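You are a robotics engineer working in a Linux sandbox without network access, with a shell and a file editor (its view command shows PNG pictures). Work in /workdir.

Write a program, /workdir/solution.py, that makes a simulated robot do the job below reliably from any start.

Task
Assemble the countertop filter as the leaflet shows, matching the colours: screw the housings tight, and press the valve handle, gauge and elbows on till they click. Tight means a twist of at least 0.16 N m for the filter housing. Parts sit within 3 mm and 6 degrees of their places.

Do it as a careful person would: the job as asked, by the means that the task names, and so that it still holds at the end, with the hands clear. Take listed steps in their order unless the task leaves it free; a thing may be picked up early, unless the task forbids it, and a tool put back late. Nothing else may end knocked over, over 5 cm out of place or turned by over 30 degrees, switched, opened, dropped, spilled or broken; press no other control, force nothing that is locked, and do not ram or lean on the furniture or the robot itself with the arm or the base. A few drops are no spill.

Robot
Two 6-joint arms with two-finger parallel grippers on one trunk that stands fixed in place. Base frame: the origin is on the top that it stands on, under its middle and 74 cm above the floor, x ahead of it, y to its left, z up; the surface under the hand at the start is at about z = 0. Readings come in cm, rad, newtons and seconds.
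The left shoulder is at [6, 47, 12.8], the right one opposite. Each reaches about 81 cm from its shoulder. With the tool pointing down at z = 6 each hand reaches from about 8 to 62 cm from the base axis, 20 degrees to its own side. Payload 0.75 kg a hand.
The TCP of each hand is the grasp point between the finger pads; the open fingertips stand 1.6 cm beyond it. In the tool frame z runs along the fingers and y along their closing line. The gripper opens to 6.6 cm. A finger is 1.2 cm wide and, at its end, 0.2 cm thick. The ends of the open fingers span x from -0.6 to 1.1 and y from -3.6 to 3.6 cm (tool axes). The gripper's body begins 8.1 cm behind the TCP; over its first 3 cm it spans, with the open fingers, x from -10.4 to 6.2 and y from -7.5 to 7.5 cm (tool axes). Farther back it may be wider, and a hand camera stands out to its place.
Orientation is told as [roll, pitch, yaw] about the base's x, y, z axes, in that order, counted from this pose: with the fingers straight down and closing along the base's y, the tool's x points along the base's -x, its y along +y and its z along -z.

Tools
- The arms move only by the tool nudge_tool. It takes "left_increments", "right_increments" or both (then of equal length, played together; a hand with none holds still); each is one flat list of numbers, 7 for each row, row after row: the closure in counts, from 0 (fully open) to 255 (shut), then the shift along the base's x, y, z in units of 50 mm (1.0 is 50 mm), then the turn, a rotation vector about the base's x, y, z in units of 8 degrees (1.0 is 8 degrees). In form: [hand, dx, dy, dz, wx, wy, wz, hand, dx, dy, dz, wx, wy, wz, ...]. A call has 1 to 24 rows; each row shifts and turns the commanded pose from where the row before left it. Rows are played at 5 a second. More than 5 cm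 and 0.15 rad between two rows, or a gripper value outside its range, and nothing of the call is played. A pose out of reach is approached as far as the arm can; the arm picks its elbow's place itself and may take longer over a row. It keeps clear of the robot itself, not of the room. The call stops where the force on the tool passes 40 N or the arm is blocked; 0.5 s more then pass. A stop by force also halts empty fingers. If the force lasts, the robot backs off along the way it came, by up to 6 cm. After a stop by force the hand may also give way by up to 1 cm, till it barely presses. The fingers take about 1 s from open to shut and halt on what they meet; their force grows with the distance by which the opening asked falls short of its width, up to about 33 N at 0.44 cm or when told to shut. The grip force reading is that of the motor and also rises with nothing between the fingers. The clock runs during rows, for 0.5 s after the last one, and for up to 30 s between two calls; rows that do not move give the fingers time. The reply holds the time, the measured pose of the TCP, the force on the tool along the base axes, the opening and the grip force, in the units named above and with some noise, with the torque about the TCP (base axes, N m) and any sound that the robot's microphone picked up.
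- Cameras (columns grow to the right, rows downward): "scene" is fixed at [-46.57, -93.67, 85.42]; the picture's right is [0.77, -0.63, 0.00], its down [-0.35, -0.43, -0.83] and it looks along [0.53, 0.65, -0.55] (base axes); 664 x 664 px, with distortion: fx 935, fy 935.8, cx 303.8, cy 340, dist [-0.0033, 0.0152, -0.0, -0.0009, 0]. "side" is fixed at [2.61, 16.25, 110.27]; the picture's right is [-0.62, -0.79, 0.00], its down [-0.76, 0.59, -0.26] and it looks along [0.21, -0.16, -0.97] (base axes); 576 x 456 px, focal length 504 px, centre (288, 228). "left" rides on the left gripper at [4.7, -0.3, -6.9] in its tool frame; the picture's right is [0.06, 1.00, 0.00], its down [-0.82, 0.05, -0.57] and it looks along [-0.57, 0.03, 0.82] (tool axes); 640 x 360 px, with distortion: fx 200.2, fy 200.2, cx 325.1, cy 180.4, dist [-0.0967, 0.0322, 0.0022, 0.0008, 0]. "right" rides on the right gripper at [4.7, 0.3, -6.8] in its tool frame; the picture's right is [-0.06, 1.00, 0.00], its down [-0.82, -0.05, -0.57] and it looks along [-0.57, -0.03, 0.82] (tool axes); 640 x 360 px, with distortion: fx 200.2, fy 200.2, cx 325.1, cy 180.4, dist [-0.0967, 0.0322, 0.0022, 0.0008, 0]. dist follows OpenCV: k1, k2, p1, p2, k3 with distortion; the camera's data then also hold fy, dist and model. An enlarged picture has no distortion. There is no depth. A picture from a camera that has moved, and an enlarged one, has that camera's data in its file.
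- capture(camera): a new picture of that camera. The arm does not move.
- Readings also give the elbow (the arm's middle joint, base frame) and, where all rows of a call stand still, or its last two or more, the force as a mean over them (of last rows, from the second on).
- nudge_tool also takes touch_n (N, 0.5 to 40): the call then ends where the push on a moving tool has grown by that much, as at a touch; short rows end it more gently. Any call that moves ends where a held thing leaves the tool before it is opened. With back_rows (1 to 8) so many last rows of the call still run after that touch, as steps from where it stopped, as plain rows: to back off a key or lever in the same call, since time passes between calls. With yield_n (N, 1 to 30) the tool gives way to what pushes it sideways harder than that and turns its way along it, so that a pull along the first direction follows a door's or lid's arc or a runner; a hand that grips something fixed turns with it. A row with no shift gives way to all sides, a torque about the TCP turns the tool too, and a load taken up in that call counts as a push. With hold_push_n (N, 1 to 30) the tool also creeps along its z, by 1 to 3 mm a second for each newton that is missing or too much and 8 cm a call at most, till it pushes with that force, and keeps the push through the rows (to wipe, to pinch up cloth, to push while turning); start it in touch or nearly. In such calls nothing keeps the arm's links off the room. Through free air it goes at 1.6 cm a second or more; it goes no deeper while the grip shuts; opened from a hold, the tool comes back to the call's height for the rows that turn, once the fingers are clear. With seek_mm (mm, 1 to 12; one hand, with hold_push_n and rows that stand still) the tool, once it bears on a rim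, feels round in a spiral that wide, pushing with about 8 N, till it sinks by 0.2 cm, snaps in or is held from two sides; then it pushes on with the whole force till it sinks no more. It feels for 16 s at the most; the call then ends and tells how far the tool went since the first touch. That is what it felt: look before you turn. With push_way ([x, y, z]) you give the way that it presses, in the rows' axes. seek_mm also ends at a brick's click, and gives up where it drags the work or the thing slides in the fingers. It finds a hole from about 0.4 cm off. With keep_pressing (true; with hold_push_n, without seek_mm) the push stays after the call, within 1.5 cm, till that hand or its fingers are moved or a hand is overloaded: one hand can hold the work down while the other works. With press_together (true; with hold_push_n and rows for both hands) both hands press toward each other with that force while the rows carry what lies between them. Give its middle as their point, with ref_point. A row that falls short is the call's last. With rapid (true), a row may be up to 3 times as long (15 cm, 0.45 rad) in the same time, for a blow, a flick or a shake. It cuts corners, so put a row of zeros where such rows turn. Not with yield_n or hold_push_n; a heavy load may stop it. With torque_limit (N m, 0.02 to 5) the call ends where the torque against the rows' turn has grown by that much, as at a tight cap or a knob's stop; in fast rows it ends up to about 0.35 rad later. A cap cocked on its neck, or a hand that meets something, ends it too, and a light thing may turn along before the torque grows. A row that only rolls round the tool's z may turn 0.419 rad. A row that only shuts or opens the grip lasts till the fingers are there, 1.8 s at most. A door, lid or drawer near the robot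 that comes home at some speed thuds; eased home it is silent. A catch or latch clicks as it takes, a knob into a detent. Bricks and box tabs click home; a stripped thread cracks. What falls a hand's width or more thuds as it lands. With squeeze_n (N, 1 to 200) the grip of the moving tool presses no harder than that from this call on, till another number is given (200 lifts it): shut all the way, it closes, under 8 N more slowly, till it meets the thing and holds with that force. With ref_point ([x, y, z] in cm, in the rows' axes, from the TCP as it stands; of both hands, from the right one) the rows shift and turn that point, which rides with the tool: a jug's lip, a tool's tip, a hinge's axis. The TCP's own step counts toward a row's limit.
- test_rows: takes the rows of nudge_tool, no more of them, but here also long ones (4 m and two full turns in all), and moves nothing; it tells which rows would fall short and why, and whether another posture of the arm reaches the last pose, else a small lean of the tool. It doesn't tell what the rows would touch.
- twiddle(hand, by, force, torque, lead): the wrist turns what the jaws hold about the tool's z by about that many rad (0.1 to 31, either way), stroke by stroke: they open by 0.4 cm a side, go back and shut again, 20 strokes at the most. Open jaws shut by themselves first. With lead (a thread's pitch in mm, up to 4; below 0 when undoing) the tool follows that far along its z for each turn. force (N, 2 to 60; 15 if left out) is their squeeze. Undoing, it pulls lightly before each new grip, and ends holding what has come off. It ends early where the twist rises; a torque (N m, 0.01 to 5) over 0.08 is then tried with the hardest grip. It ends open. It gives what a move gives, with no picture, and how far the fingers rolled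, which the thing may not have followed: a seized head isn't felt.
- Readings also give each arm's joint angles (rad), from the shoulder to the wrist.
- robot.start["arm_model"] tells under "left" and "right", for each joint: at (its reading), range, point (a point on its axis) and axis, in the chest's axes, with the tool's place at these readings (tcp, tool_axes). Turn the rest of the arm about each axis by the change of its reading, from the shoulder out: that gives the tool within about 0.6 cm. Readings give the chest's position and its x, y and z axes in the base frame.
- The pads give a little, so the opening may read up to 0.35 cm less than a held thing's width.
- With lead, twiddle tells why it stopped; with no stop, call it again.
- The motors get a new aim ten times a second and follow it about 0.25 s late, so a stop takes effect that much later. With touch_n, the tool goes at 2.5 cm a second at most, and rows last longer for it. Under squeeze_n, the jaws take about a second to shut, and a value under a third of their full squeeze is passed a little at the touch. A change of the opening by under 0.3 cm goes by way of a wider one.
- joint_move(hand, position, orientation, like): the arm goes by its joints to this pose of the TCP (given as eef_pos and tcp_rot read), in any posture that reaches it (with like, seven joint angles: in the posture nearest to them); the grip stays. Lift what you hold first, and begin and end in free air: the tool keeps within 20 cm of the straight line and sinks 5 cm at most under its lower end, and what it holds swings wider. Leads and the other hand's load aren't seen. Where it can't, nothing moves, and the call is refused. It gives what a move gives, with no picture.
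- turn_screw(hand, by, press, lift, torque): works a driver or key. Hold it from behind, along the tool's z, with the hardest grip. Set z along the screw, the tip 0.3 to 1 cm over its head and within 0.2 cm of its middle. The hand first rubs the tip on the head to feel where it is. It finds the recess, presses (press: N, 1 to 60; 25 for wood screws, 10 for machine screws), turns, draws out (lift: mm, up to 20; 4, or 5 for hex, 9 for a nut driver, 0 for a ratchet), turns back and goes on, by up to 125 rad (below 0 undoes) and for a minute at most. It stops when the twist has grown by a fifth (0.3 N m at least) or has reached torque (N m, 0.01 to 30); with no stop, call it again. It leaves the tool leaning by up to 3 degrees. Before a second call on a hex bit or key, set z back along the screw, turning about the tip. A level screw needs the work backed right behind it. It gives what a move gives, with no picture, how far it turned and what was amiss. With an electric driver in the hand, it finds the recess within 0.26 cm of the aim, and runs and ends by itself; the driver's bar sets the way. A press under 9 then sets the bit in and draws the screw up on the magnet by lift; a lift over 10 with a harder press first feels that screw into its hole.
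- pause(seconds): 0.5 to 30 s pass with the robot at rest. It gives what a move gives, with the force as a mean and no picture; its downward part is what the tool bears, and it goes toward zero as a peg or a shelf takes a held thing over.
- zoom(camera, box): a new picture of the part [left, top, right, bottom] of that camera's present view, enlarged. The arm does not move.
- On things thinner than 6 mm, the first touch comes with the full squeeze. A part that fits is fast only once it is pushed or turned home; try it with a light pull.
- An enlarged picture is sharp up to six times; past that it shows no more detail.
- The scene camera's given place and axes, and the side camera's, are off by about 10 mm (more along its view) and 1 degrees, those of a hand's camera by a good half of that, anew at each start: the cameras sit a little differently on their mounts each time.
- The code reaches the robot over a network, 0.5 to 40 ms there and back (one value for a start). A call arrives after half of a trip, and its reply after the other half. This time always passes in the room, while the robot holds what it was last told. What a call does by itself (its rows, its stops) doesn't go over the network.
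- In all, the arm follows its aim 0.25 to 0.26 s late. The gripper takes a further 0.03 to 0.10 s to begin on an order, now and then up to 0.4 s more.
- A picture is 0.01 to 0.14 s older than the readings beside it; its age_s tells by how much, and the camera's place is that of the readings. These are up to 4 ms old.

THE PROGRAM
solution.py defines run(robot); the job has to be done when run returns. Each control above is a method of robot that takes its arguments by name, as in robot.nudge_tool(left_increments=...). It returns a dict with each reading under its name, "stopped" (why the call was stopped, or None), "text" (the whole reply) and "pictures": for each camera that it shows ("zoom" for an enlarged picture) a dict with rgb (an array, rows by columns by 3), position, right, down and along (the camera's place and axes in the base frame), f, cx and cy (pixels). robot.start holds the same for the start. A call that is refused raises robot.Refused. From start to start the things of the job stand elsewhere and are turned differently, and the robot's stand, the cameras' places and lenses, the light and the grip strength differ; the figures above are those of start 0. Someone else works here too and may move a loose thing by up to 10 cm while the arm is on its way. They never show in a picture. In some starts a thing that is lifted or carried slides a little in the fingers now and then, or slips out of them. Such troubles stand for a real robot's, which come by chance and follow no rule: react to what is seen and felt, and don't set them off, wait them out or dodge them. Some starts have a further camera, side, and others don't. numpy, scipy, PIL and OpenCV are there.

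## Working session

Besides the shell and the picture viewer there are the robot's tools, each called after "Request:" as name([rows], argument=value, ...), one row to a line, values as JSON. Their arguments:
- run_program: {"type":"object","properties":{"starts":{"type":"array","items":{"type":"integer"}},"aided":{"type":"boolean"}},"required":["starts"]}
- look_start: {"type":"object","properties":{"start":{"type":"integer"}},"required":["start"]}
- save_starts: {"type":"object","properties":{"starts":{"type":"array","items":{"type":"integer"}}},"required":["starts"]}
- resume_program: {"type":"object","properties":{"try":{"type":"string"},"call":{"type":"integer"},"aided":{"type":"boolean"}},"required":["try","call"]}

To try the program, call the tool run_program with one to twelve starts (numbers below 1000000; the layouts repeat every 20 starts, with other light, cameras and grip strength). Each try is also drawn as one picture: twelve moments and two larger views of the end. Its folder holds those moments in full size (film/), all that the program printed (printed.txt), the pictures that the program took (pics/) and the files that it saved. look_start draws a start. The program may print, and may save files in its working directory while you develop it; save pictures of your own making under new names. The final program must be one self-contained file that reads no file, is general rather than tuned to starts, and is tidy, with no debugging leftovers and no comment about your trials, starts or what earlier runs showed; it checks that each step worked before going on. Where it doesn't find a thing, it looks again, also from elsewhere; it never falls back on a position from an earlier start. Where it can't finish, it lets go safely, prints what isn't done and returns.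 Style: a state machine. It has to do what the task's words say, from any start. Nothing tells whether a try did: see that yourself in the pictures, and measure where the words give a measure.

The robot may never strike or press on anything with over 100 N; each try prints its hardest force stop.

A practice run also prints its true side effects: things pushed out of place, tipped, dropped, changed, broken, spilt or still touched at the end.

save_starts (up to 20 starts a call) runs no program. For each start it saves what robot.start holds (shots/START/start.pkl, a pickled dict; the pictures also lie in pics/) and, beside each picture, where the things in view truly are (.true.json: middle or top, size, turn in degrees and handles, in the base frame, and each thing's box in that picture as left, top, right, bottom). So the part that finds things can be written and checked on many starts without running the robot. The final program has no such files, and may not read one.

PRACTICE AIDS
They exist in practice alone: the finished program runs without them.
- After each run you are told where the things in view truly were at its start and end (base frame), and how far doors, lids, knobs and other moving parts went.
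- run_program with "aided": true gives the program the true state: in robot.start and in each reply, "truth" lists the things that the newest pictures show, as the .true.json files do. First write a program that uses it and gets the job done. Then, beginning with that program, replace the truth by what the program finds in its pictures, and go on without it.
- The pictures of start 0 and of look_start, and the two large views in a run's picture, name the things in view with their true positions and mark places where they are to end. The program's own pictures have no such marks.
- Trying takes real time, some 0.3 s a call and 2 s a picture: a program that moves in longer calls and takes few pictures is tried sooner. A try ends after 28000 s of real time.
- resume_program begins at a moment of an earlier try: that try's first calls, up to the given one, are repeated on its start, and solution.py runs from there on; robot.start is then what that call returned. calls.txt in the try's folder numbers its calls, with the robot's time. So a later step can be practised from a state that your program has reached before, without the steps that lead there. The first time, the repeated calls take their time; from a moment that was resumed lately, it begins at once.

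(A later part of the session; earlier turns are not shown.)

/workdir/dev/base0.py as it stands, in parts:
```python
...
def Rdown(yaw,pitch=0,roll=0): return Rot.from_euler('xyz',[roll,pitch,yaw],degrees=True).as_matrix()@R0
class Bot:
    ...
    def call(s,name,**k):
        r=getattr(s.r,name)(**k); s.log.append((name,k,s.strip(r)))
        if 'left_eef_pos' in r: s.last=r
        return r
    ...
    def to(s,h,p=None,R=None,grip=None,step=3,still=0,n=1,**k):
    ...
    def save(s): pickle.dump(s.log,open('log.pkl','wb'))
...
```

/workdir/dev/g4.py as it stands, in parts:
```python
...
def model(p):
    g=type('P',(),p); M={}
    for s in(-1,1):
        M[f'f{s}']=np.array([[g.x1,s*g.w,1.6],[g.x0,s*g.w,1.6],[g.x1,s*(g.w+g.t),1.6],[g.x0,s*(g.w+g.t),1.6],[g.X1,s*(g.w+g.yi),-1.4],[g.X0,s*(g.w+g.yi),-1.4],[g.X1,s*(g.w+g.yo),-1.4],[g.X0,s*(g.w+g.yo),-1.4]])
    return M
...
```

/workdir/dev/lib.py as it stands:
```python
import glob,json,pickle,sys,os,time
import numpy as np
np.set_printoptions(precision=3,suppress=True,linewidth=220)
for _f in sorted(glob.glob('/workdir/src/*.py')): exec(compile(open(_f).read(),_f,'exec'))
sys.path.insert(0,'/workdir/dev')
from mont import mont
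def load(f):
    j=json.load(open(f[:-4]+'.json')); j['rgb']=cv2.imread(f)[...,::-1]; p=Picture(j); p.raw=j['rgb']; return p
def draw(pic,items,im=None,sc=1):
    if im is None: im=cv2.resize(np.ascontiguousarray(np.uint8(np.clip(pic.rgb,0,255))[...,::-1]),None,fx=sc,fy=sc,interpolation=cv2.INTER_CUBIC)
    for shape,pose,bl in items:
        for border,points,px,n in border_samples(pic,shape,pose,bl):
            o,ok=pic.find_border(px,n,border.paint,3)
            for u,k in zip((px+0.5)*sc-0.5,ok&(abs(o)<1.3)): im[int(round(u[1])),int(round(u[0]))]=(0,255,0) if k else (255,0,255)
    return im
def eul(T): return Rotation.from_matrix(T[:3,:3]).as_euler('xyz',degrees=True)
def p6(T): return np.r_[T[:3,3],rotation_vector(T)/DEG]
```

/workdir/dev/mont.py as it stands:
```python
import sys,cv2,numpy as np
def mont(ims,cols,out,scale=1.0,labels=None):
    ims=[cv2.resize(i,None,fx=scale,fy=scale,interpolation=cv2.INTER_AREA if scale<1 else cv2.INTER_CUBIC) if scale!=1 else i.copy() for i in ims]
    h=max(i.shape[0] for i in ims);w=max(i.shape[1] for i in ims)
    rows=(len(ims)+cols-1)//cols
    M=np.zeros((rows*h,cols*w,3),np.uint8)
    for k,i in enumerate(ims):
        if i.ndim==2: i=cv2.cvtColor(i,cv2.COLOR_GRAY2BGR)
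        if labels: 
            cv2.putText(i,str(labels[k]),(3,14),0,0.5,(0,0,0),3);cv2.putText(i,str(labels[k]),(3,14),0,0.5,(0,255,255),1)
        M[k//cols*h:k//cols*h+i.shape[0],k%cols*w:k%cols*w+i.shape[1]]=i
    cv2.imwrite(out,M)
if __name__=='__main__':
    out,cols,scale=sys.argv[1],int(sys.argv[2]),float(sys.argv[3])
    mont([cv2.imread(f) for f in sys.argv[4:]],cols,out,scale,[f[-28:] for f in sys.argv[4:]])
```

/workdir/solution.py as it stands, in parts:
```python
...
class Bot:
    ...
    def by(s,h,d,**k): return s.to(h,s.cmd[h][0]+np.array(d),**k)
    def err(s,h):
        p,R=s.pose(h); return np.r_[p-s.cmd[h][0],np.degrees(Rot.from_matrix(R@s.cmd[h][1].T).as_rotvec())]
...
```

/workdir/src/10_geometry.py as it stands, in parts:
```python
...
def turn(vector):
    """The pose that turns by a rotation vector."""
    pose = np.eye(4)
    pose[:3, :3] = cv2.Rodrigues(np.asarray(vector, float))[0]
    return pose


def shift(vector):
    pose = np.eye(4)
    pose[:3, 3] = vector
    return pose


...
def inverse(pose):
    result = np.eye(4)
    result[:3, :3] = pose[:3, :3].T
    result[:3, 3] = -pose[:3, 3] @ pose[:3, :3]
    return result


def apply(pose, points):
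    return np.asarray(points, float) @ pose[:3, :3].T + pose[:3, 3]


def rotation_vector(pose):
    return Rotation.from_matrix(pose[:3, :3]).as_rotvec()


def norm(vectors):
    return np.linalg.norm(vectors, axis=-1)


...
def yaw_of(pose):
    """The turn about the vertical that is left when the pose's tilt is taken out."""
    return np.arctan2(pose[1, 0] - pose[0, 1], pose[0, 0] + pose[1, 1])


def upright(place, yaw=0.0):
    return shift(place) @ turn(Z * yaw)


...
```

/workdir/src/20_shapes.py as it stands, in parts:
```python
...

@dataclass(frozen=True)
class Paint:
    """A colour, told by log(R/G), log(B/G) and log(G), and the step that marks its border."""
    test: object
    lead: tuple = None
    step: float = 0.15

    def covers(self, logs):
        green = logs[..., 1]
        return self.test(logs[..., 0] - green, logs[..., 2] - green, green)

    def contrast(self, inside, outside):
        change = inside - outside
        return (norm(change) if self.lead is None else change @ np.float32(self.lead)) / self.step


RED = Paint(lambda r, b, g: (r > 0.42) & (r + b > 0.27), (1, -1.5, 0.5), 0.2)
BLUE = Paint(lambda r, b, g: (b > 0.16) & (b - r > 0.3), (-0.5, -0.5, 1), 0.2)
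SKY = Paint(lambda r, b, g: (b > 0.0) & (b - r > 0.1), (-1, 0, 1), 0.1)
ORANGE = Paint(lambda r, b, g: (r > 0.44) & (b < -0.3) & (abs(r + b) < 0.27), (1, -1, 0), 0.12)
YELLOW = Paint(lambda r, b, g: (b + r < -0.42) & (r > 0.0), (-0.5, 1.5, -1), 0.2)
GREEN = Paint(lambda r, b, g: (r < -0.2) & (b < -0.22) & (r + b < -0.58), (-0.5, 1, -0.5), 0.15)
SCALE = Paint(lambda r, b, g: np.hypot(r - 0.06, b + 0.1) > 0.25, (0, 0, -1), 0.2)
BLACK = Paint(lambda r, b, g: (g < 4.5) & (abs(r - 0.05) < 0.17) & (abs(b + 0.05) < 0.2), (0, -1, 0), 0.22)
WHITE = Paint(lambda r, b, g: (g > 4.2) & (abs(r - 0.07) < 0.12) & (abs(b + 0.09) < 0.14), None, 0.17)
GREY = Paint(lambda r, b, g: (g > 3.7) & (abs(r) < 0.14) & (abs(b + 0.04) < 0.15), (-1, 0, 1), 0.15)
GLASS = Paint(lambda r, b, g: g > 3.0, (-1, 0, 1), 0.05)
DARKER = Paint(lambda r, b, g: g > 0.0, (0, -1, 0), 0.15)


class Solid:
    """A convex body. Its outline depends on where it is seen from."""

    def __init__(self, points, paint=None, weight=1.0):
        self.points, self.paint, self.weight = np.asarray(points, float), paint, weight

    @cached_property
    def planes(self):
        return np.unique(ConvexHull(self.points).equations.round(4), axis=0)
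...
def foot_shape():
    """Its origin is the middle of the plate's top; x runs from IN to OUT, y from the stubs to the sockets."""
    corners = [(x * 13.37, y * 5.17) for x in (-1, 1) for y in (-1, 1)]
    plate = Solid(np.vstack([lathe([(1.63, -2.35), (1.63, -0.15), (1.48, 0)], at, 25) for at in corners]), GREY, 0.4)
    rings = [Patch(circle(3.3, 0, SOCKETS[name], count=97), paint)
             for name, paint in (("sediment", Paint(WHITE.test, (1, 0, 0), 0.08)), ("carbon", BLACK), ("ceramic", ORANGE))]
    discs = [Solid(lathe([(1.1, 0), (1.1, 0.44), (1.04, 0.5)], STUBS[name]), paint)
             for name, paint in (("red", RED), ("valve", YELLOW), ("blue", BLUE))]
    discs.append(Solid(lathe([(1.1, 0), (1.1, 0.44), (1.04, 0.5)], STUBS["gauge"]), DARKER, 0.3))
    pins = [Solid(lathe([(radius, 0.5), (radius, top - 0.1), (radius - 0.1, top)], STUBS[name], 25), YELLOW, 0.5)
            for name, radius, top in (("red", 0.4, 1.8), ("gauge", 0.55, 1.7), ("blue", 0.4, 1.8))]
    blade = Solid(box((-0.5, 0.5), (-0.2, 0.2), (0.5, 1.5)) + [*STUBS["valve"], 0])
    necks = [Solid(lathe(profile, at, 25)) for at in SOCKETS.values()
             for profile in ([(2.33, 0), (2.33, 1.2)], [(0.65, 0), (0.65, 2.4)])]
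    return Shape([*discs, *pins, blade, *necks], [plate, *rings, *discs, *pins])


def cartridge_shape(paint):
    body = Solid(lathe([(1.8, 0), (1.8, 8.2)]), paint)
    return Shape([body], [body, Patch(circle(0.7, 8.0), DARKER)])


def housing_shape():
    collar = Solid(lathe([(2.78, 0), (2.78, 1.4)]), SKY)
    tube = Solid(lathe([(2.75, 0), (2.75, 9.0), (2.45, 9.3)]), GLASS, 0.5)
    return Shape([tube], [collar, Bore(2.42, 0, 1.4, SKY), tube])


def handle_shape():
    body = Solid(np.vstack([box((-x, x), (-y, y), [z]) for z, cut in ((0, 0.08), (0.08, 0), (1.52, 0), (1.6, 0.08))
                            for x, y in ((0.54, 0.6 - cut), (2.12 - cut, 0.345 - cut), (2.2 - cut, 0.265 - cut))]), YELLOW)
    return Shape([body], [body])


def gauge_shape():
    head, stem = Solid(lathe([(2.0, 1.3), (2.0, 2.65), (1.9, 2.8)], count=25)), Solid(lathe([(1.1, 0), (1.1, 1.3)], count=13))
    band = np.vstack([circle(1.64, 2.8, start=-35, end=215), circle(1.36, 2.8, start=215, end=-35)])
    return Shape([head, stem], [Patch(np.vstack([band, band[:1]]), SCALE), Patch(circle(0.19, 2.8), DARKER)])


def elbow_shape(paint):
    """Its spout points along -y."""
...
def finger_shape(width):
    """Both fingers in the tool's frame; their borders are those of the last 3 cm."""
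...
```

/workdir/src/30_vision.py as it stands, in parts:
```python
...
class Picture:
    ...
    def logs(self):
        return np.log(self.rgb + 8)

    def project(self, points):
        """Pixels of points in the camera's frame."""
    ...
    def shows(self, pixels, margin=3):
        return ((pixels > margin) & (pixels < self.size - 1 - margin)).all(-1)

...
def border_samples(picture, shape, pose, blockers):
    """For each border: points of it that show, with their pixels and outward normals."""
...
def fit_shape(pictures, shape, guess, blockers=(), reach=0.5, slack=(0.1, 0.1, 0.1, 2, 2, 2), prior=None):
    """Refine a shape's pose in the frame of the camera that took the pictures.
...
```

```bash
cd /workdir/src; cat > 40_kinematics.py <<'E'

# ---------------------------------------------------------------------------
# Kinematics
# ---------------------------------------------------------------------------

POINT_DOWN = turn(Y * np.pi)
FLANGE = turn(Y * np.pi / 2)
MOVING_JOINTS = [0, 1, 3, 4, 5, 6]


class Linkage:
    """Waist, shoulder, elbow and a wrist whose three axes meet; the left arm mirrors the right."""

    def __init__(self, model, chest):
        points, at = np.array(model["point"]), model["at"]
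        side = model["axis"][0][2]
        self.signs = np.array([side, 1, 1, side, 1, side])
        self.limits = np.array(model["range"])[MOVING_JOINTS]
        self.shoulder = points[1] + chest
        self.upper, self.fore, self.tool = norm(np.diff([points[1], points[3], points[5], model["tcp"]], axis=0))
        upper, heading = points[3] - points[1], side * at[0]
        self.crook = np.arctan2(upper[0] * np.cos(heading) + upper[1] * np.sin(heading), upper[2]) - at[1]

    def pose(self, joints):
        waist, shoulder, elbow, roll, pitch, spin = joints
        return (upright(self.shoulder, waist) @ turn(Y * (shoulder + self.crook)) @ shift(Z * self.upper)
                @ turn(Y * (elbow - self.crook - np.pi / 2)) @ shift(X * self.fore)
                @ turn(X * roll) @ turn(Y * pitch) @ turn(X * spin) @ shift(X * self.tool) @ FLANGE)

    def stretch(self, pose):
        """How much farther the wrist could go from the shoulder."""
        return self.upper + self.fore - norm(apply(pose, -Z * self.tool) - self.shoulder)

    def joints(self, pose):
        wrist = apply(pose, -Z * self.tool) - self.shoulder
        span = min(norm(wrist), self.upper + self.fore - 1e-6)
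        waist = np.arctan2(wrist[1], wrist[0])
        bend = np.arccos((span ** 2 - self.upper ** 2 - self.fore ** 2) / (2 * self.upper * self.fore))
        lean = np.arctan2(norm(wrist[:2]), wrist[2]) - np.arctan2(self.fore * np.sin(bend), self.upper + self.fore * np.cos(bend))
        rest = inverse(turn(Z * waist) @ turn(Y * (lean + bend - np.pi / 2))) @ pose @ inverse(FLANGE)
        return np.array([waist, lean - self.crook, bend + self.crook, np.arctan2(rest[1, 0], -rest[2, 0]),
                         np.arccos(np.clip(rest[0, 0], -1, 1)), np.arctan2(rest[0, 1], rest[0, 2])])

E
cd ..; cat > dev/base1.py <<'E'
import sys; sys.path.insert(0,'/workdir/dev')
from lib import *
from base0 import Bot,Rdown
def T_of(p,R):
    T=shift(p); T[:3,:3]=R; return T
def qread(b,K,h): return np.array(b.last[h+'_joint angles'])[MOVING_JOINTS]*K.signs
E
cat dev/base1.py - > solution.py <<'E'
def run(robot):
    b=Bot(robot); h='right'; K=Linkage(robot.start['arm_model'][h],[0,0,12.8]); F=foot_shape()
    ft=[t for t in robot.start['truth'] if t['name']=='filter foot'][0]; W=upright([*ft['centre'][:2],3],ft['yaw']*DEG)
    b.to('left',[30,42,28],Rdown(0))
    b.to(h,[35,-12,14],Rdown(30),still=3)
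    out=[]
    def meas(tag,pic=True):
        nonlocal W
        qc=K.joints(T_of(*b.cmd[h])); q=qread(b,K,h); qp=K.joints(T_of(*b.pose(h))); C=None;P=None
        if pic:
            p=Picture(b.call('capture',camera=h)['pictures'][h]); r=fit_shape([p],F,inverse(p.pose)@W,reach=1.5); r=fit_shape([p],F,r.pose,reach=0.2); W=p.pose@r.pose; C=r.pose;P=p.pose
        out.append((tag,qc,q,qp,C,P,b.last[h+'_ft_force'],T_of(*b.pose(h))))
    q0=K.joints(T_of(*b.cmd[h]))
    for j,st in enumerate((0.003,0.004,0.006,0.01,0.012,0.015)):
        for k in [1,2,3,4,5,6,7,8,7,6,5,4,3,2,1,0,-1,-2,-1,0]:
            q=q0.copy(); q[j]+=k*st; T=K.pose(q); b.to(h,T[:3,3],T[:3,:3],still=1); meas((j,k),j in(0,1,2) or k%2==0)
    pickle.dump(out,open('out.pkl','wb'))
    b.save()
E
```

```text
(no output)
```

Request:
run_program(starts=[13], aided=true)

```text
start 13: the program ran to its end; ended at 143 s after 212 calls; force stops 0; side effects: none; picture: runs/009_start13/film.png
truly, at the start (base frame, cm): filter foot middle [34.5, -6.5, 2.7], turned -90.0 degrees; sediment cartridge middle [30.5, 28.5, 4.5], turned -179.0 degrees; carbon cartridge middle [19.3, 24.9, 4.1], turned -172.0 degrees; ceramic cartridge middle [52.3, 20.3, 4.1], turned 141.0 degrees; filter housing middle [20.5, -14.9, 4.7], turned 61.0 degrees; filter housing middle [36.3, -47.7, 5.1], turned 166.0 degrees; filter housing middle [35.8, -34.8, 5.1], turned -66.0 degrees; valve handle middle [47.1, -11.4, 0.8], turned 98.0 degrees; pressure gauge middle [16.9, 0.1, 1.4], turned 152.0 degrees; red elbow middle [23.5, 9.2, 1.6], turned 123.0 degrees; blue elbow middle [46.1, 33.8, 2.0], turned -137.0 degrees; teal parts tray middle [35.5, 24.0, 0.7], turned -90.0 degrees; filter leaflet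 middle [62.2, -7.9, 13.3], turned -91.0 degrees; beige parts tray middle [34.6, -39.8, 0.6], turned -95.0 degrees
truly, at the end (base frame, cm): filter foot middle [34.5, -6.5, 2.7], turned -90.0 degrees; sediment cartridge middle [30.5, 28.5, 4.5], turned -179.0 degrees; carbon cartridge middle [19.3, 24.9, 4.1], turned -172.0 degrees; ceramic cartridge middle [52.3, 20.3, 4.1], turned 141.0 degrees; filter housing middle [20.5, -14.9, 4.7], turned 61.0 degrees; filter housing middle [36.3, -47.7, 5.1], turned 166.0 degrees; filter housing middle [35.8, -34.8, 5.1], turned -66.0 degrees; valve handle middle [47.1, -11.4, 0.8], turned 98.0 degrees; pressure gauge middle [16.9, 0.1, 1.4], turned 152.0 degrees; red elbow middle [23.5, 9.2, 1.6], turned 123.0 degrees; blue elbow middle [46.1, 33.8, 2.0], turned -137.0 degrees; filter leaflet middle [62.2, -7.9, 13.3], turned -91.0 degrees; beige parts tray middle [34.6, -39.8, 0.6], turned -95.0 degrees; teal parts tray middle [35.5, 24.0, 0.7], turned -90.0 degrees
```

```bash
cd /workdir/dev; cat > a1.py <<'E'
from lib import *
D=sorted(glob.glob('../runs/*'))[-1]; out=pickle.load(open(D+'/out.pkl','rb')); st=pickle.load(open('../shots/13/start.pkl','rb')); K=Linkage(st['arm_model']['right'],[0,0,12.8])
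W=out[0][5]@out[0][4]; M=inverse(out[0][5])@out[0][7]
np.set_printoptions(precision=1)
for j in range(6):
    o=[x for x in out if x[0][0]==j]
    print('J',j,'cmd ',np.array([x[1][j]-o[0][1][j] for x in o])*1e3)
    print('   read',np.array([K.joints(x[5]@M)[j]-o[0][1][j] if x[5] is not None else x[3][j]-o[0][1][j] for x in o])*1e3)
    print('   t-r ',np.array([K.joints(W@inverse(x[4])@M)[j]-K.joints(x[5]@M)[j] for x in o if x[4] is not None])*1e3)
    print('   tcp true-read mm range',np.ptp([((W@inverse(x[4])@M)-x[7])[:3,3]*10 for x in o if x[4] is not None],axis=0))
E
python3 a1.py
```

```text
J 0 cmd  [ 0.  3.  6.  9. 12. 15. 18. 21. 18. 15. 12.  9.  6.  3.  0. -3. -6. -9. -6. -3.]
   read [ 1.2  1.   1.2  1.4  2.1  8.   8.6 13.1 13.4 13.4 12.2 10.3  8.1  5.2  1.5 -1.9 -6.4 -7.9 -7.9 -8. ]
   t-r  [ 0.   0.4  0.5  0.5 -0.1 -0.1 -0.3 -0.3 -0.2 -0.5  0.2  0.2 -0.2  0.1  0.4  0.1 -0.7 -1.  -0.6 -0.4]
   tcp true-read mm range [0.7 0.5 0.4]
J 1 cmd  [  0.   4.   8.  12.  16.  20.  24.  28.  24.  20.  16.  12.   8.   4.   0.  -4.  -8. -12.  -8.  -4.]
   read [-14.  -14.2 -12.9  -4.2  -2.6  -1.    6.4   9.6   9.9  10.8   9.9  10.5   9.9   9.6   9.5   8.   -2.5  -5.3  -5.6  -6. ]
   t-r  [1.3 1.5 1.9 1.7 1.1 1.2 1.5 3.5 2.6 2.1 3.  2.2 2.2 1.5 0.9 2.9 1.6 1.5 2.2 2. ]
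   tcp true-read mm range [0.7 0.6 0.4]
J 2 cmd  [  0.   6.  12.  18.  24.  30.  36.  42.  36.  30.  24.  18.  12.   6.   0.  -6. -12. -18. -12.  -6.]
   read [10.7 14.9 23.  35.9 42.2 43.5 51.2 56.2 57.  56.5 54.4 44.5 40.1 31.5 23.5 20.4 14.2  6.9  6.5  8.3]
   t-r  [-3.1 -2.  -4.9 -0.9 -4.1 -3.3 -2.1 -1.5 -1.7 -2.2 -1.4 -2.2 -3.4 -3.2 -3.4 -1.1 -3.1 -0.9 -1.2 -1.4]
   tcp true-read mm range [1.  0.9 0.7]
J 3 cmd  [  0.  10.  20.  30.  40.  50.  60.  70.  60.  50.  40.  30.  20.  10.   0. -10. -20. -30. -20. -10.]
   read [  8.7  18.4  29.6  35.1  49.3  55.9  69.   74.9  74.5  64.1  52.   42.   33.7  26.   13.7   4.5  -8.3 -16.2 -13.   -0.2]
   t-r  [-0.8 -0.7 -1.  -0.8 -1.1 -0.4  0.4 -0.2 -0.7  0.4]
   tcp true-read mm range [0.8 0.4 0.7]
J 4 cmd  [  0.  12.  24.  36.  48.  60.  72.  84.  72.  60.  48.  36.  24.  12.   0. -12. -24. -36. -24. -12.]
   read [-10.    4.7  20.   34.   38.3  53.1  66.3  78.7  72.2  53.5  51.6  33.6  25.2   8.3   5.6 -11.2 -27.6 -41.4 -31.8 -24. ]
   t-r  [ 1.9  0.9  3.2 -0.9  1.2  0.8  1.8  2.3  1.1  0.9]
   tcp true-read mm range [0.6 1.2 0.7]
J 5 cmd  [  0.  15.  30.  45.  60.  75.  90. 105.  90.  75.  60.  45.  30.  15.   0. -15. -30. -45. -30. -15.]
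   read [-12.7   3.6  17.   36.8  52.7  68.6  79.5  94.2  90.2  73.7  60.6  49.9  29.1  16.4   1.5 -17.5 -31.5 -40.6 -40.9 -25.4]
   t-r  [ 0.1 -0.5 -0.7 -0.8 -1.  -0.8 -0.3  0.7  0.7  0.9]
   tcp true-read mm range [0.7 0.6 0.2]
```

```bash
cd /workdir; cat >> dev/base1.py <<'E'
SH=dict(sediment=cartridge_shape(WHITE),carbon=cartridge_shape(BLACK),ceramic=cartridge_shape(ORANGE),housing=housing_shape(),valve=handle_shape(),gauge=gauge_shape(),red=elbow_shape(RED),blue=elbow_shape(BLUE)); FOOT=foot_shape()
NAMES={'sediment cartridge':'sediment','carbon cartridge':'carbon','ceramic cartridge':'ceramic','filter housing':'housing','valve handle':'valve','pressure gauge':'gauge','red elbow':'red','blue elbow':'blue','filter foot':'foot'}
def true_pose(t):
    k=NAMES[t['name']]; T=upright([*t['centre'][:2],t['foot_top_z'][0]+(3 if k=='foot' else 0)],t['yaw']*DEG)
    return T@shift(Y*0.53) if k in('red','blue') else T
def grid(pic,shape,T,offs,bl=()):
    sc=np.zeros(len(offs))
    for border,P,px,n in border_samples(pic,shape,T,bl):
        P,n=P[::2],n[::2]; uv=pic.project(apply(T,P)[None]+offs[:,None])
        i=cv2.remap(pic.logs,np.float32(uv-2*n),None,1); o=cv2.remap(pic.logs,np.float32(uv+2*n),None,1)
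        sc+=border.weight*(np.clip(border.paint.contrast(i,o),0,2)*border.paint.covers(i)*pic.shows(uv)).sum(1)
    return shift(offs[sc.argmax()])@T
class X1(Bot):
    def __init__(s,robot):
        super().__init__(robot); s.n=0
        st=robot.start
        if 'arm_model' in st and st['time']==0:
            s.T={}
            for t in st['truth']:
                if t['name'] in NAMES: s.T.setdefault(NAMES[t['name']],[]).append(true_pose(t))
            s.M={};s.M0={}
            for h in('left','right'):
                p=Picture(st['pictures'][h]); M=inverse(p.pose)@T_of(*s.pose(h)); s.M0[h]=M; F=finger_shape(6.6); g=np.arange(-1.5,1.51,0.15)
                G=grid(p,F,M,box(g,g,g)); r=fit_shape([p],F,G,reach=0.25,slack=(.008,.008,.008,1,1,1)); s.M[h]=r.pose; print(h,r.share,p6(inverse(M)@r.pose))
            s.W={h:s.T['foot'][0] for h in s.M}; s.held={'left':None,'right':None}
    def keep(s): pickle.dump({k:v for k,v in s.__dict__.items() if k not in('r','log','last')},open(f'state{len(s.log)-1}.pkl','wb')); print('KEPT at call',len(s.log)-1)
    def restore(s,f): s.__dict__.update(pickle.load(open(f,'rb')))
    def Tp(s,h): return T_of(*s.pose(h))
    def go(s,h,T,**k): return s.to(h,T[:3,3],T[:3,:3],**k)
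    def fix(s,h,T,gain=1,**k):
        C=s.Tp(h); return s.to(h,s.cmd[h][0]+gain*(T[:3,3]-C[:3,3]),turn(gain*rotation_vector(T@inverse(C)))[:3,:3]@s.cmd[h][1],still=1,**k)
    def sync(s,h): s.cmd[h]=list(s.pose(h))
    def fingers(s,h): return [(x,s.M[h]) for x in finger_shape(s.last[h+'_width']).solids]
    def cam(s,h): return s.Tp(h)@inverse(s.M[h])
    def pic(s,h): return Picture(s.call('capture',camera=h)['pictures'][h])
    def zoom(s,h,p,pts,m=8):
        uv=p.project(pts); lo=np.clip(uv.min(0)-m,0,p.size);hi=np.clip(uv.max(0)+m,0,p.size)
        return Picture(s.call('zoom',camera=h,box=[int(x) for x in(*lo,*hi)])['pictures']['zoom'])
    def show(s,pics,items,tag):
        s.n+=1; im=np.hstack([draw(p,items) for p in pics]); cv2.imwrite(f'o{s.n:03d}_{tag}.png',im)
    def see(s,h,k,T,coarse=True):
        p=s.pic(h); S=SH[k]; G=inverse(s.cam(h))@T; bl=s.fingers(h)
        if coarse: g=np.arange(-2.4,2.41,0.15); G=grid(p,S,G,box(g,g,[-1,0,1]),bl)
        r=fit_shape([p],S,G,bl,reach=0.4,slack=(.03,.03,.2,2,2,1)); z=s.zoom(h,p,apply(r.pose,np.vstack([x.points for x in S.solids])))
        r=fit_shape([z],S,r.pose,bl,reach=0.2,slack=(.04,.04,.2,2,2,1)); s.show([p,z],[(S,r.pose,bl)],k); T=s.cam(h)@r.pose
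        print(' see',k,T[:3,3],eul(T),round(r.share,2),r.count); return T
    def pick(s,h,k,T,yaw,tilt,ztip,up,opening=0,px=0.2):
        G=shift(Z*ztip)@turn(Z*(yaw*DEG-yaw_of(T)))@turn(-Y*tilt*DEG)@POINT_DOWN@shift([-px,0,-1.6])
        A=shift(Z*up)@T@G; s.to(h,np.r_[s.cmd[h][0][:2],max(20,s.cmd[h][0][2])]); s.to(h,np.r_[A[:2,3],20],A[:3,:3],grip=opening); s.go(h,A,still=2)
        for i,u in enumerate((up*0.75,0,0)):
            T=s.see(h,k,T,i==0); s.fix(h,T@shift(Z*u)@G)
        T=s.see(h,k,T,False); print('  grasp err',p6(inverse(T@G)@s.Tp(h))); H=inverse(s.Tp(h))@T
        r=s.to(h,grip=255,still=2,squeeze_n=200); print('  width',r[h+'_width'],r[h+'_grip_force'])
        s.by(h,[0,0,4],still=2); s.held[h]=[k,H]; s.inhand(h)
    def inhand(s,h):
        k,H=s.held[h]; T=s.see(h,k,s.Tp(h)@H,False); H2=inverse(s.Tp(h))@T; print('  in hand change',p6(inverse(H)@H2),'bottom at',H2[:3,3],'axis',H2[:3,2]); s.held[h][1]=H2
    def rel(s,h,seat,first=False,zoom=True):
        p=s.pic(h); k,H=s.held[h]; S=SH[k]; bl=s.fingers(h); P=s.M[h]@H; pics=[p]
        if zoom: pics.append(s.zoom(h,p,apply(P,np.vstack([x.points for x in S.solids])),12))
        a=fit_shape(pics[-1:],S,P,bl,reach=0.25,slack=(.03,.03,.03,.3,.3,.3)); s.held[h][1]=inverse(s.M[h])@a.pose
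        b2=bl+[(x,a.pose) for x in S.solids]; G=inverse(s.cam(h))@s.W[h]
        if first: G=fit_shape([p],FOOT,G,b2,reach=2).pose
        f=fit_shape(pics,FOOT,G,b2,reach=0.5); s.W[h]=s.cam(h)@f.pose; s.show(pics,[(S,a.pose,bl),(FOOT,f.pose,b2)],k+'rel')
        E=inverse(f.pose@seat)@a.pose; print(' rel',k,E[:3,3],eul(E),'sh',round(a.share,2),round(f.share,2),f.count,'slip',p6(inverse(H)@s.held[h][1]).round(2),'F',s.last[h+'_ft_force'],'e',s.err(h)[:3].round(2)); return E
    def over(s,h,seat,ups,free_yaw=None):
        k,H=s.held[h]
        if free_yaw is not None: seat=seat@turn(Z*(free_yaw*DEG-yaw_of(s.W[h]@seat@inverse(H)@POINT_DOWN)))
        goal=lambda u:s.W[h]@seat@shift(Z*u)@inverse(s.held[h][1])
        A=goal(ups[0]); z=goal(8)[2,3]; s.to(h,np.r_[s.cmd[h][0][:2],z]); s.to(h,np.r_[A[:2,3],z],A[:3,:3]); s.go(h,A,still=2)
        for i,u in enumerate(ups[1:]):
            s.rel(h,seat,i==0); s.fix(h,goal(u))
        return seat,s.rel(h,seat)
    def brief(s,r): print('   >',r['stopped'],[l for l in r['text'].split('\n') if not l.startswith(('left_','right_','chest','time','left joints','right joints'))])
    def truth(s,*names):
        for t in s.log[-1][2].get('truth',[]):
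            if NAMES.get(t['name']) in names: print('   TRUE',{k:v for k,v in t.items() if k not in('size','box')})
E
cat dev/base1.py - > solution.py <<'E'
def run(robot):
    b=X1(robot); h='right'
    b.to('left',[30,42,28],Rdown(0))
    b.pick(h,'housing',b.T['housing'][2],30,0,6.3,5.5,px=0.1)
    seat,E=b.over(h,shift([*SOCKETS['carbon'],0]),[4,2.5,1.8,1.6],free_yaw=45)
    b.keep()
    for i in range(4):
        b.brief(b.by(h,[0,0,-0.5],still=2)); b.rel(h,seat)
    b.truth('housing','foot'); b.keep()
    b.save()
E
```

```text
(no output)
```

Request:
run_program(starts=[4], aided=true)

```text
start 4: the program crashed; ended at 8 s after 6 calls; force stops 0; side effects: none; picture: runs/010_start4/film.png
truly, at the start (base frame, cm): filter foot middle [34.8, -12.0, 2.7], turned -86.0 degrees; sediment cartridge middle [14.3, 16.5, 4.1], turned -90.0 degrees; carbon cartridge middle [34.6, 17.0, 4.5], turned -135.0 degrees; ceramic cartridge middle [32.6, 28.1, 4.5], turned -164.0 degrees; filter housing middle [9.4, -29.5, 4.7], turned -19.0 degrees; filter housing middle [37.0, -47.3, 5.1], turned 161.0 degrees; filter housing middle [29.6, -33.7, 5.1], turned 119.0 degrees; valve handle middle [29.6, -42.6, 1.2], turned -140.0 degrees; pressure gauge middle [48.0, 36.3, 1.4], turned -132.0 degrees; red elbow middle [23.3, 12.6, 2.0], turned 23.0 degrees; blue elbow middle [16.1, 29.9, 1.6], turned 75.0 degrees; teal parts tray middle [30.5, 19.0, 0.7], turned -90.0 degrees; filter leaflet middle [57.6, -14.2, 13.3], turned -89.0 degrees; beige parts tray middle [30.5, -42.0, 0.6], turned -90.0 degrees
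truly, at the end (base frame, cm): filter foot middle [34.8, -12.0, 2.7], turned -86.0 degrees; sediment cartridge middle [14.3, 16.5, 4.1], turned -90.0 degrees; carbon cartridge middle [34.6, 17.0, 4.5], turned -135.0 degrees; ceramic cartridge middle [32.6, 28.1, 4.5], turned -164.0 degrees; filter housing middle [9.4, -29.5, 4.7], turned -19.0 degrees; filter housing middle [37.0, -47.3, 5.1], turned 161.0 degrees; filter housing middle [29.6, -33.7, 5.1], turned 119.0 degrees; valve handle middle [29.6, -42.6, 1.2], turned -140.0 degrees; pressure gauge middle [48.0, 36.3, 1.4], turned -132.0 degrees; red elbow middle [23.3, 12.6, 2.0], turned 23.0 degrees; blue elbow middle [16.1, 29.9, 1.6], turned 75.0 degrees; beige parts tray middle [30.5, -42.0, 0.6], turned -90.0 degrees; filter leaflet middle [57.6, -14.2, 13.3], turned -89.0 degrees; teal parts tray middle [30.5, 19.0, 0.7], turned -90.0 degrees; blue checked towel middle [37.7, -74.3, 1.6], its own corners [[24.3, -73.2, 0.1], [28.7, -80.6, 0.5], [51.6, -73.1, 0.3], [41.5, -60.6, 0.1]], 30% lying open
left 0.8514851485148515 [ 0.35   0.015 -1.684  0.072 -0.093  0.188]
right 0.8232323232323232 [-0.264 -0.215 -0.267 -0.212  0.503 -0.006]
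Traceback (most recent call last):
  File "solution.py", line 86, in run
    b.pick(h,'housing',b.T['housing'][2],30,0,6.3,5.5,px=0.1)
    ~~~~~~^^^^^^^^^^^^^^^^^^^^^^^^^^^^^^^^^^^^^^^^^^^^^^^^^^^
  File "solution.py", line 57, in pick
    T=s.see(h,k,T,i==0); s.fix(h,T@shift(Z*u)@G)
  File "solution.py", line 51, in see
    r=fit_shape([z],S,r.pose,bl,reach=0.2,slack=(.04,.04,.2,2,2,1)); s.show([p,z],[(S,r.pose,bl)],k); T=s.cam(h)@r.pose
                                                                     ~~~~~~^^^^^^^^^^^^^^^^^^^^^^^^^
  File "solution.py", line 46, in show
    s.n+=1; im=np.hstack([draw(p,items) for p in pics]); cv2.imwrite(f'o{s.n:03d}_{tag}.png',im)
               ~~~~~~~~~^^^^^^^^^^^^^^^^^^^^^^^^^^^^^^^
ValueError: all the input array dimensions except for the concatenation axis must match exactly, but along dimension 0, the array at index 0 has size 360 and the array at index 1 has size 358
```

```bash
cd /workdir; D=$(ls -d runs/* | tail -1); head -12 $D/printed.txt | tr -s ' '; python3 dev/mont.py v/a.png 1 1 $D/o0{01,05,09,13}*
```

```text
left 0.8514851485148515 [ 0.35 0.015 -1.684 0.072 -0.093 0.188]
right 0.8232323232323232 [-0.264 -0.215 -0.267 -0.212 0.503 -0.006]
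Traceback (most recent call last):
 File "solution.py", line 86, in run
 b.pick(h,'housing',b.T['housing'][2],30,0,6.3,5.5,px=0.1)
 ~~~~~~^^^^^^^^^^^^^^^^^^^^^^^^^^^^^^^^^^^^^^^^^^^^^^^^^^^
 File "solution.py", line 57, in pick
 T=s.see(h,k,T,i==0); s.fix(h,T@shift(Z*u)@G)[ WARN:0@0.011] global loadsave.cpp:275 findDecoder imread_('runs/010_start4/o001*'): can't open/read file: check file path/integrity
[ WARN:0@0.012] global loadsave.cpp:275 findDecoder imread_('runs/010_start4/o005*'): can't open/read file: check file path/integrity
[ WARN:0@0.012] global loadsave.cpp:275 findDecoder imread_('runs/010_start4/o009*'): can't open/read file: check file path/integrity
[ WARN:0@0.012] global loadsave.cpp:275 findDecoder imread_('runs/010_start4/o013*'): can't open/read file: check file path/integrity
Traceback (most recent call last):
  File "/workdir/dev/mont.py", line 15, in <module>
    mont([cv2.imread(f) for f in sys.argv[4:]],cols,out,scale,[f[-28:] for f in sys.argv[4:]])
    ~~~~^^^^^^^^^^^^^^^^^^^^^^^^^^^^^^^^^^^^^^^^^^^^^^^^^^^^^^^^^^^^^^^^^^^^^^^^^^^^^^^^^^^^^^
  File "/workdir/dev/mont.py", line 3, in mont
    ims=[cv2.resize(i,None,fx=scale,fy=scale,interpolation=cv2.INTER_AREA if scale<1 else cv2.INTER_CUBIC) if scale!=1 else i.copy() for i in ims]
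                                                                                                                            ^^^^^^
AttributeError: 'NoneType' object has no attribute 'copy'
```

View /workdir/v/a.png

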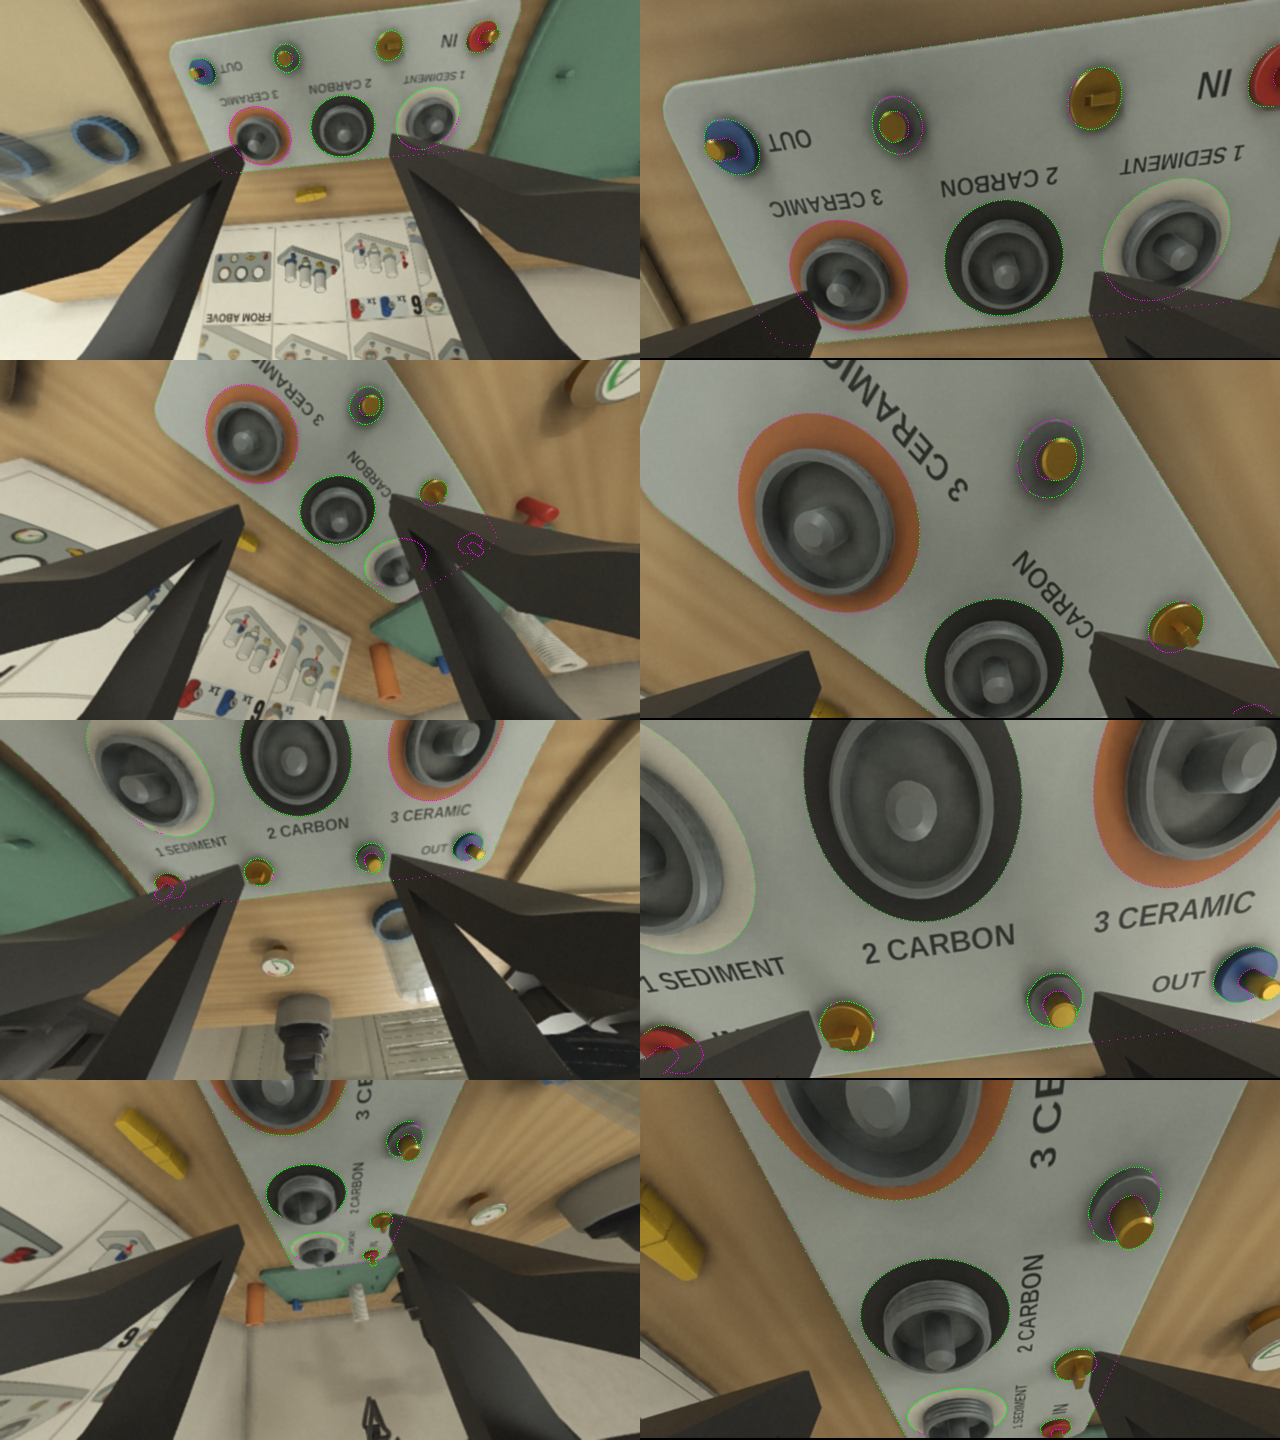

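```bash
cd /workdir; python3 - <<'E'
s=open('src/20_shapes.py').read()
a=s.index('@dataclass(frozen=True)\nclass Paint'); b=s.index('class Solid')
s=s[:a]+'''@dataclass(frozen=True)
class Paint:
    """A colour and the step in log(R), log(G), log(B) that marks its border.

    `bounds` takes log(R/G), log(B/G) and log(G), and gives values that are all above zero for this colour.
    """
    bounds: object
    lead: tuple = None
    step: float = 0.15
    leeway: float = 0.12

    def covers(self, logs, strict=False):
        green = logs[..., 1]
        margin = np.minimum.reduce(self.bounds(logs[..., 0] - green, logs[..., 2] - green, green))
        return margin > (0 if strict else -self.leeway)

    def contrast(self, inside, outside):
        change = inside - outside
        return (norm(change) if self.lead is None else change @ np.float32(self.lead)) / self.step


RED = Paint(lambda r, b, g: [r - 0.42, r + b - 0.27], (1, -1.5, 0.5), 0.2)
BLUE = Paint(lambda r, b, g: [b - 0.16, b - r - 0.3], (-0.5, -0.5, 1), 0.2)
SKY = Paint(lambda r, b, g: [b - 0.02, b - r - 0.12], (-1, 0, 1), 0.1, 0.05)
ORANGE = Paint(lambda r, b, g: [r - 0.42, -b - 0.3, 0.27 - abs(r + b)], (1, -1, 0), 0.12)
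YELLOW = Paint(lambda r, b, g: [-b - r - 0.42, r], (-0.5, 1.5, -1), 0.2)
GREEN = Paint(lambda r, b, g: [-r - 0.2, -b - 0.22, -r - b - 0.58], (-0.5, 1, -0.5))
SCALE = Paint(lambda r, b, g: [np.hypot(r - 0.06, b + 0.1) - 0.3], (0, 0, -1), 0.2)
BLACK = Paint(lambda r, b, g: [(4.25 - g) / 6, 0.15 - abs(r - 0.05), 0.17 - abs(b + 0.05)], (0, -1, 0), 0.22, 0.06)
WHITE = Paint(lambda r, b, g: [(g - 4.4) / 8, 0.11 - abs(r - 0.07), 0.12 - abs(b + 0.08)], None, 0.17, 0.04)
CREAM = Paint(WHITE.bounds, (1, 0, 0), 0.08, 0.06)
GREY = Paint(lambda r, b, g: [(g - 4.0) / 8, 0.1 - abs(r), 0.11 - abs(b + 0.04)], (-1, 0, 1), 0.15, 0.05)
GLASS = Paint(lambda r, b, g: [g], (-1, 0, 1), 0.05)
DARKER = Paint(lambda r, b, g: [g], (0, -1, 0))


'''+s[b:]
s=s.replace("Paint(WHITE.test, (1, 0, 0), 0.08)","CREAM")
open('src/20_shapes.py','w').write(s)
s=open('dev/base1.py').read()
s=s.replace("im=np.hstack([draw(p,items) for p in pics]); cv2.imwrite(f'o{s.n:03d}_{tag}.png',im)","mont([draw(p,items) for p in pics],2,f'o{s.n:03d}_{tag}.png')")
open('dev/base1.py','w').write(s)
t=open('solution.py').read(); open('solution.py','w').write(s+t[t.index('def run('):])
E
```

```text
(no output)
```

Request:
run_program(starts=[4], aided=true)

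```text
start 4: the program ran to its end; ended at 29 s after 45 calls; force stops 0; side effects: wf housing is still touched; picture: runs/011_start4/film.png
truly, at the start (base frame, cm): filter foot middle [34.8, -12.0, 2.7], turned -86.0 degrees; sediment cartridge middle [14.3, 16.5, 4.1], turned -90.0 degrees; carbon cartridge middle [34.6, 17.0, 4.5], turned -135.0 degrees; ceramic cartridge middle [32.6, 28.1, 4.5], turned -164.0 degrees; filter housing middle [9.4, -29.5, 4.7], turned -19.0 degrees; filter housing middle [37.0, -47.3, 5.1], turned 161.0 degrees; filter housing middle [29.6, -33.7, 5.1], turned 119.0 degrees; valve handle middle [29.6, -42.6, 1.2], turned -140.0 degrees; pressure gauge middle [48.0, 36.3, 1.4], turned -132.0 degrees; red elbow middle [23.3, 12.6, 2.0], turned 23.0 degrees; blue elbow middle [16.1, 29.9, 1.6], turned 75.0 degrees; teal parts tray middle [30.5, 19.0, 0.7], turned -90.0 degrees; filter leaflet middle [57.6, -14.2, 13.3], turned -89.0 degrees; beige parts tray middle [30.5, -42.0, 0.6], turned -90.0 degrees
truly, at the end (base frame, cm): filter foot middle [34.8, -12.0, 2.7], turned -86.0 degrees; sediment cartridge middle [14.3, 16.5, 4.1], turned -90.0 degrees; carbon cartridge middle [34.6, 17.0, 4.5], turned -135.0 degrees; ceramic cartridge middle [32.6, 28.1, 4.5], turned -164.0 degrees; filter housing middle [9.4, -29.5, 4.7], turned -19.0 degrees; filter housing middle [37.0, -47.3, 5.1], turned 161.0 degrees; filter housing middle [37.6, -11.8, 8.6], turned 144.0 degrees; valve handle middle [29.6, -42.6, 1.2], turned -140.0 degrees; pressure gauge middle [48.0, 36.3, 1.4], turned -132.0 degrees; red elbow middle [23.3, 12.6, 2.0], turned 23.0 degrees; blue elbow middle [16.1, 29.9, 1.6],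 turned 75.0 degrees; filter leaflet middle [57.6, -14.2, 13.3], turned -89.0 degrees; teal parts tray middle [30.5, 19.0, 0.7], turned -90.0 degrees; beige parts tray middle [30.5, -42.0, 0.6], turned -90.0 degrees
left 0.8514851485148515 [ 0.351  0.014 -1.685  0.07  -0.091  0.187]
right 0.8232323232323232 [-0.264 -0.214 -0.267 -0.21   0.498 -0.005]
 see housing [ 29.892 -33.756   0.762] [  4.104  -0.338 113.929] 0.41 175
 see housing [ 29.898 -33.769   0.725] [  5.279   1.496 113.018] 0.42 180
 see housing [ 29.824 -33.682   0.752] [  6.396   1.949 112.546] 0.43 178
 see housing [ 29.803 -33.588   0.731] [  5.227   0.891 116.746] 0.45 186
  grasp err [-0.06   0.006  0.253  0.653  1.559  4.12 ]
  width 5.28 22.6
 see housing [ 29.661 -33.68    3.849] [  6.536   1.005 114.975] 0.51 212
  in hand change [ 0.054 -0.034 -0.163 -0.172 -0.376 -1.531] bottom at [-0.081  0.135  7.81 ] axis [ 0.029 -0.019 -0.999]
 rel housing [0.011 0.735 4.431] [ 1.06  -2.367 -1.087] sh 0.49 0.92 703 slip [ 0.05  0.07  0.12  0.59 -0.56 -0.01] F [1.3, 0.2, 1.8] e [-0.13 -0.28  0.11]
 rel housing [-0.036 -0.096  2.65 ] [ 0.372  0.25  -0.194] sh 0.48 0.95 650 slip [ 0.01  0.01  0.02  0.47  0.38 -0.46] F [0.4, -0.6, 1.3] e [ 0.01 -0.2   0.28]
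 rel housing [0.031 0.165 1.714] [ 1.608 -0.219 -0.195] sh 0.49 0.94 642 slip [ 0.01  0.12  0.01  0.83 -0.45 -0.16] F [2.0, 2.4, 5.3] e [-0.11 -0.1   0.17]
 rel housing [0.08  0.111 1.544] [ 1.271 -0.174 -0.26 ] sh 0.45 0.94 613 slip [-0.03  0.38 -0.11  2.09  0.14 -0.13] F [3.5, 4.9, 7.1] e [-0.02  0.04  0.26]
KEPT at call 33
   > None []
 rel housing [0.053 0.18  1.613] [ 2.215  0.041 -0.584] sh 0.47 0.94 646 slip [-0.04  0.17  0.08  1.5   0.24 -0.35] F [3.6, 5.0, 9.7] e [-0.02  0.07  0.74]
   > None []
 rel housing [0.037 0.151 1.532] [ 3.153 -0.728 -0.714] sh 0.36 0.95 624 slip [ 0.06  0.28  0.02  1.69 -0.69 -0.  ] F [4.2, 3.8, 12.9] e [0.21 0.18 1.15]
   > None []
 rel housing [0.048 0.185 1.575] [ 3.939 -1.136 -0.934] sh 0.4 0.94 646 slip [ 0.01  0.08  0.04  1.11 -0.38 -0.21] F [2.8, 1.7, 16.6] e [0.2  0.18 1.65]
   > None []
 rel housing [0.052 0.217 1.599] [ 4.615 -1.864 -0.939] sh 0.41 0.93 650 slip [ 0.    0.07  0.02  1.   -0.71  0.03] F [0.6, 0.7, 18.7] e [0.2  0.18 2.15]
   TRUE {'name': 'filter foot', 'centre': [34.8, -12.0, 2.7], 'yaw': -86.0, 'tilt': 0, 'foot_top_z': [0.0, 5.4]}
   TRUE {'name': 'filter housing', 'centre': [9.4, -29.5, 4.7], 'yaw': -19.0, 'tilt': 0, 'foot_top_z': [0.0, 9.3]}
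   TRUE {'name': 'filter housing', 'centre': [37.0, -47.3, 5.1], 'yaw': 161.0, 'tilt': 0, 'foot_top_z': [0.4, 9.7]}
   TRUE {'name': 'filter housing', 'centre': [37.6, -11.8, 8.6], 'yaw': 144.0, 'tilt': 0, 'foot_top_z': [3.9, 13.2]}
KEPT at call 45
```

```bash
cd /workdir; D=$(ls -d runs/* | tail -1); head -12 $D/printed.txt | tr -s ' '; python3 dev/mont.py v/a.png 1 1 $D/o0{01,05,09,13}*
```

```text
left 0.8514851485148515 [ 0.351 0.014 -1.685 0.07 -0.091 0.187]
right 0.8232323232323232 [-0.264 -0.214 -0.267 -0.21 0.498 -0.005]
 see housing [ 29.892 -33.756 0.762] [ 4.104 -0.338 113.929] 0.41 175
 see housing [ 29.898 -33.769 0.725] [ 5.279 1.496 113.018] 0.42 180
 see housing [ 29.824 -33.682 0.752] [ 6.396 1.949 112.546] 0.43 178
 see housing [ 29.803 -33.588 0.731] [ 5.227 0.891 116.746] 0.45 186
 grasp err [-0.06 0.006 0.253 0.653 1.559 4.12 ]
 width 5.28 22.6
 see housing [ 29.661 -33.68 3.849] [ 6.536 1.005 114.975] 0.51 212
 in hand change [ 0.054 -0.034 -0.163 -0.172 -0.376 -1.531] bottom at [-0.081 0.135 7.81 ] axis [ 0.029 -0.019 -0.999]
 rel housing [0.011 0.735 4.431] [ 1.06 -2.367 -1.087] sh 0.49 0.92 703 slip [ 0.05 0.07 0.12 0.59 -0.56 -0.01] F [1.3, 0.2, 1.8] e [-0.13 -0.28 0.11]
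 rel housing [-0.036 -0.096 2.65 ] [ 0.372 0.25 -0.194] sh 0.48 0.95 650 slip [ 0.01 0.01 0.02 0.47 0.38 -0.46] F [0.4, -0.6, 1.3] e [ 0.01 -0.2 0.28]
```

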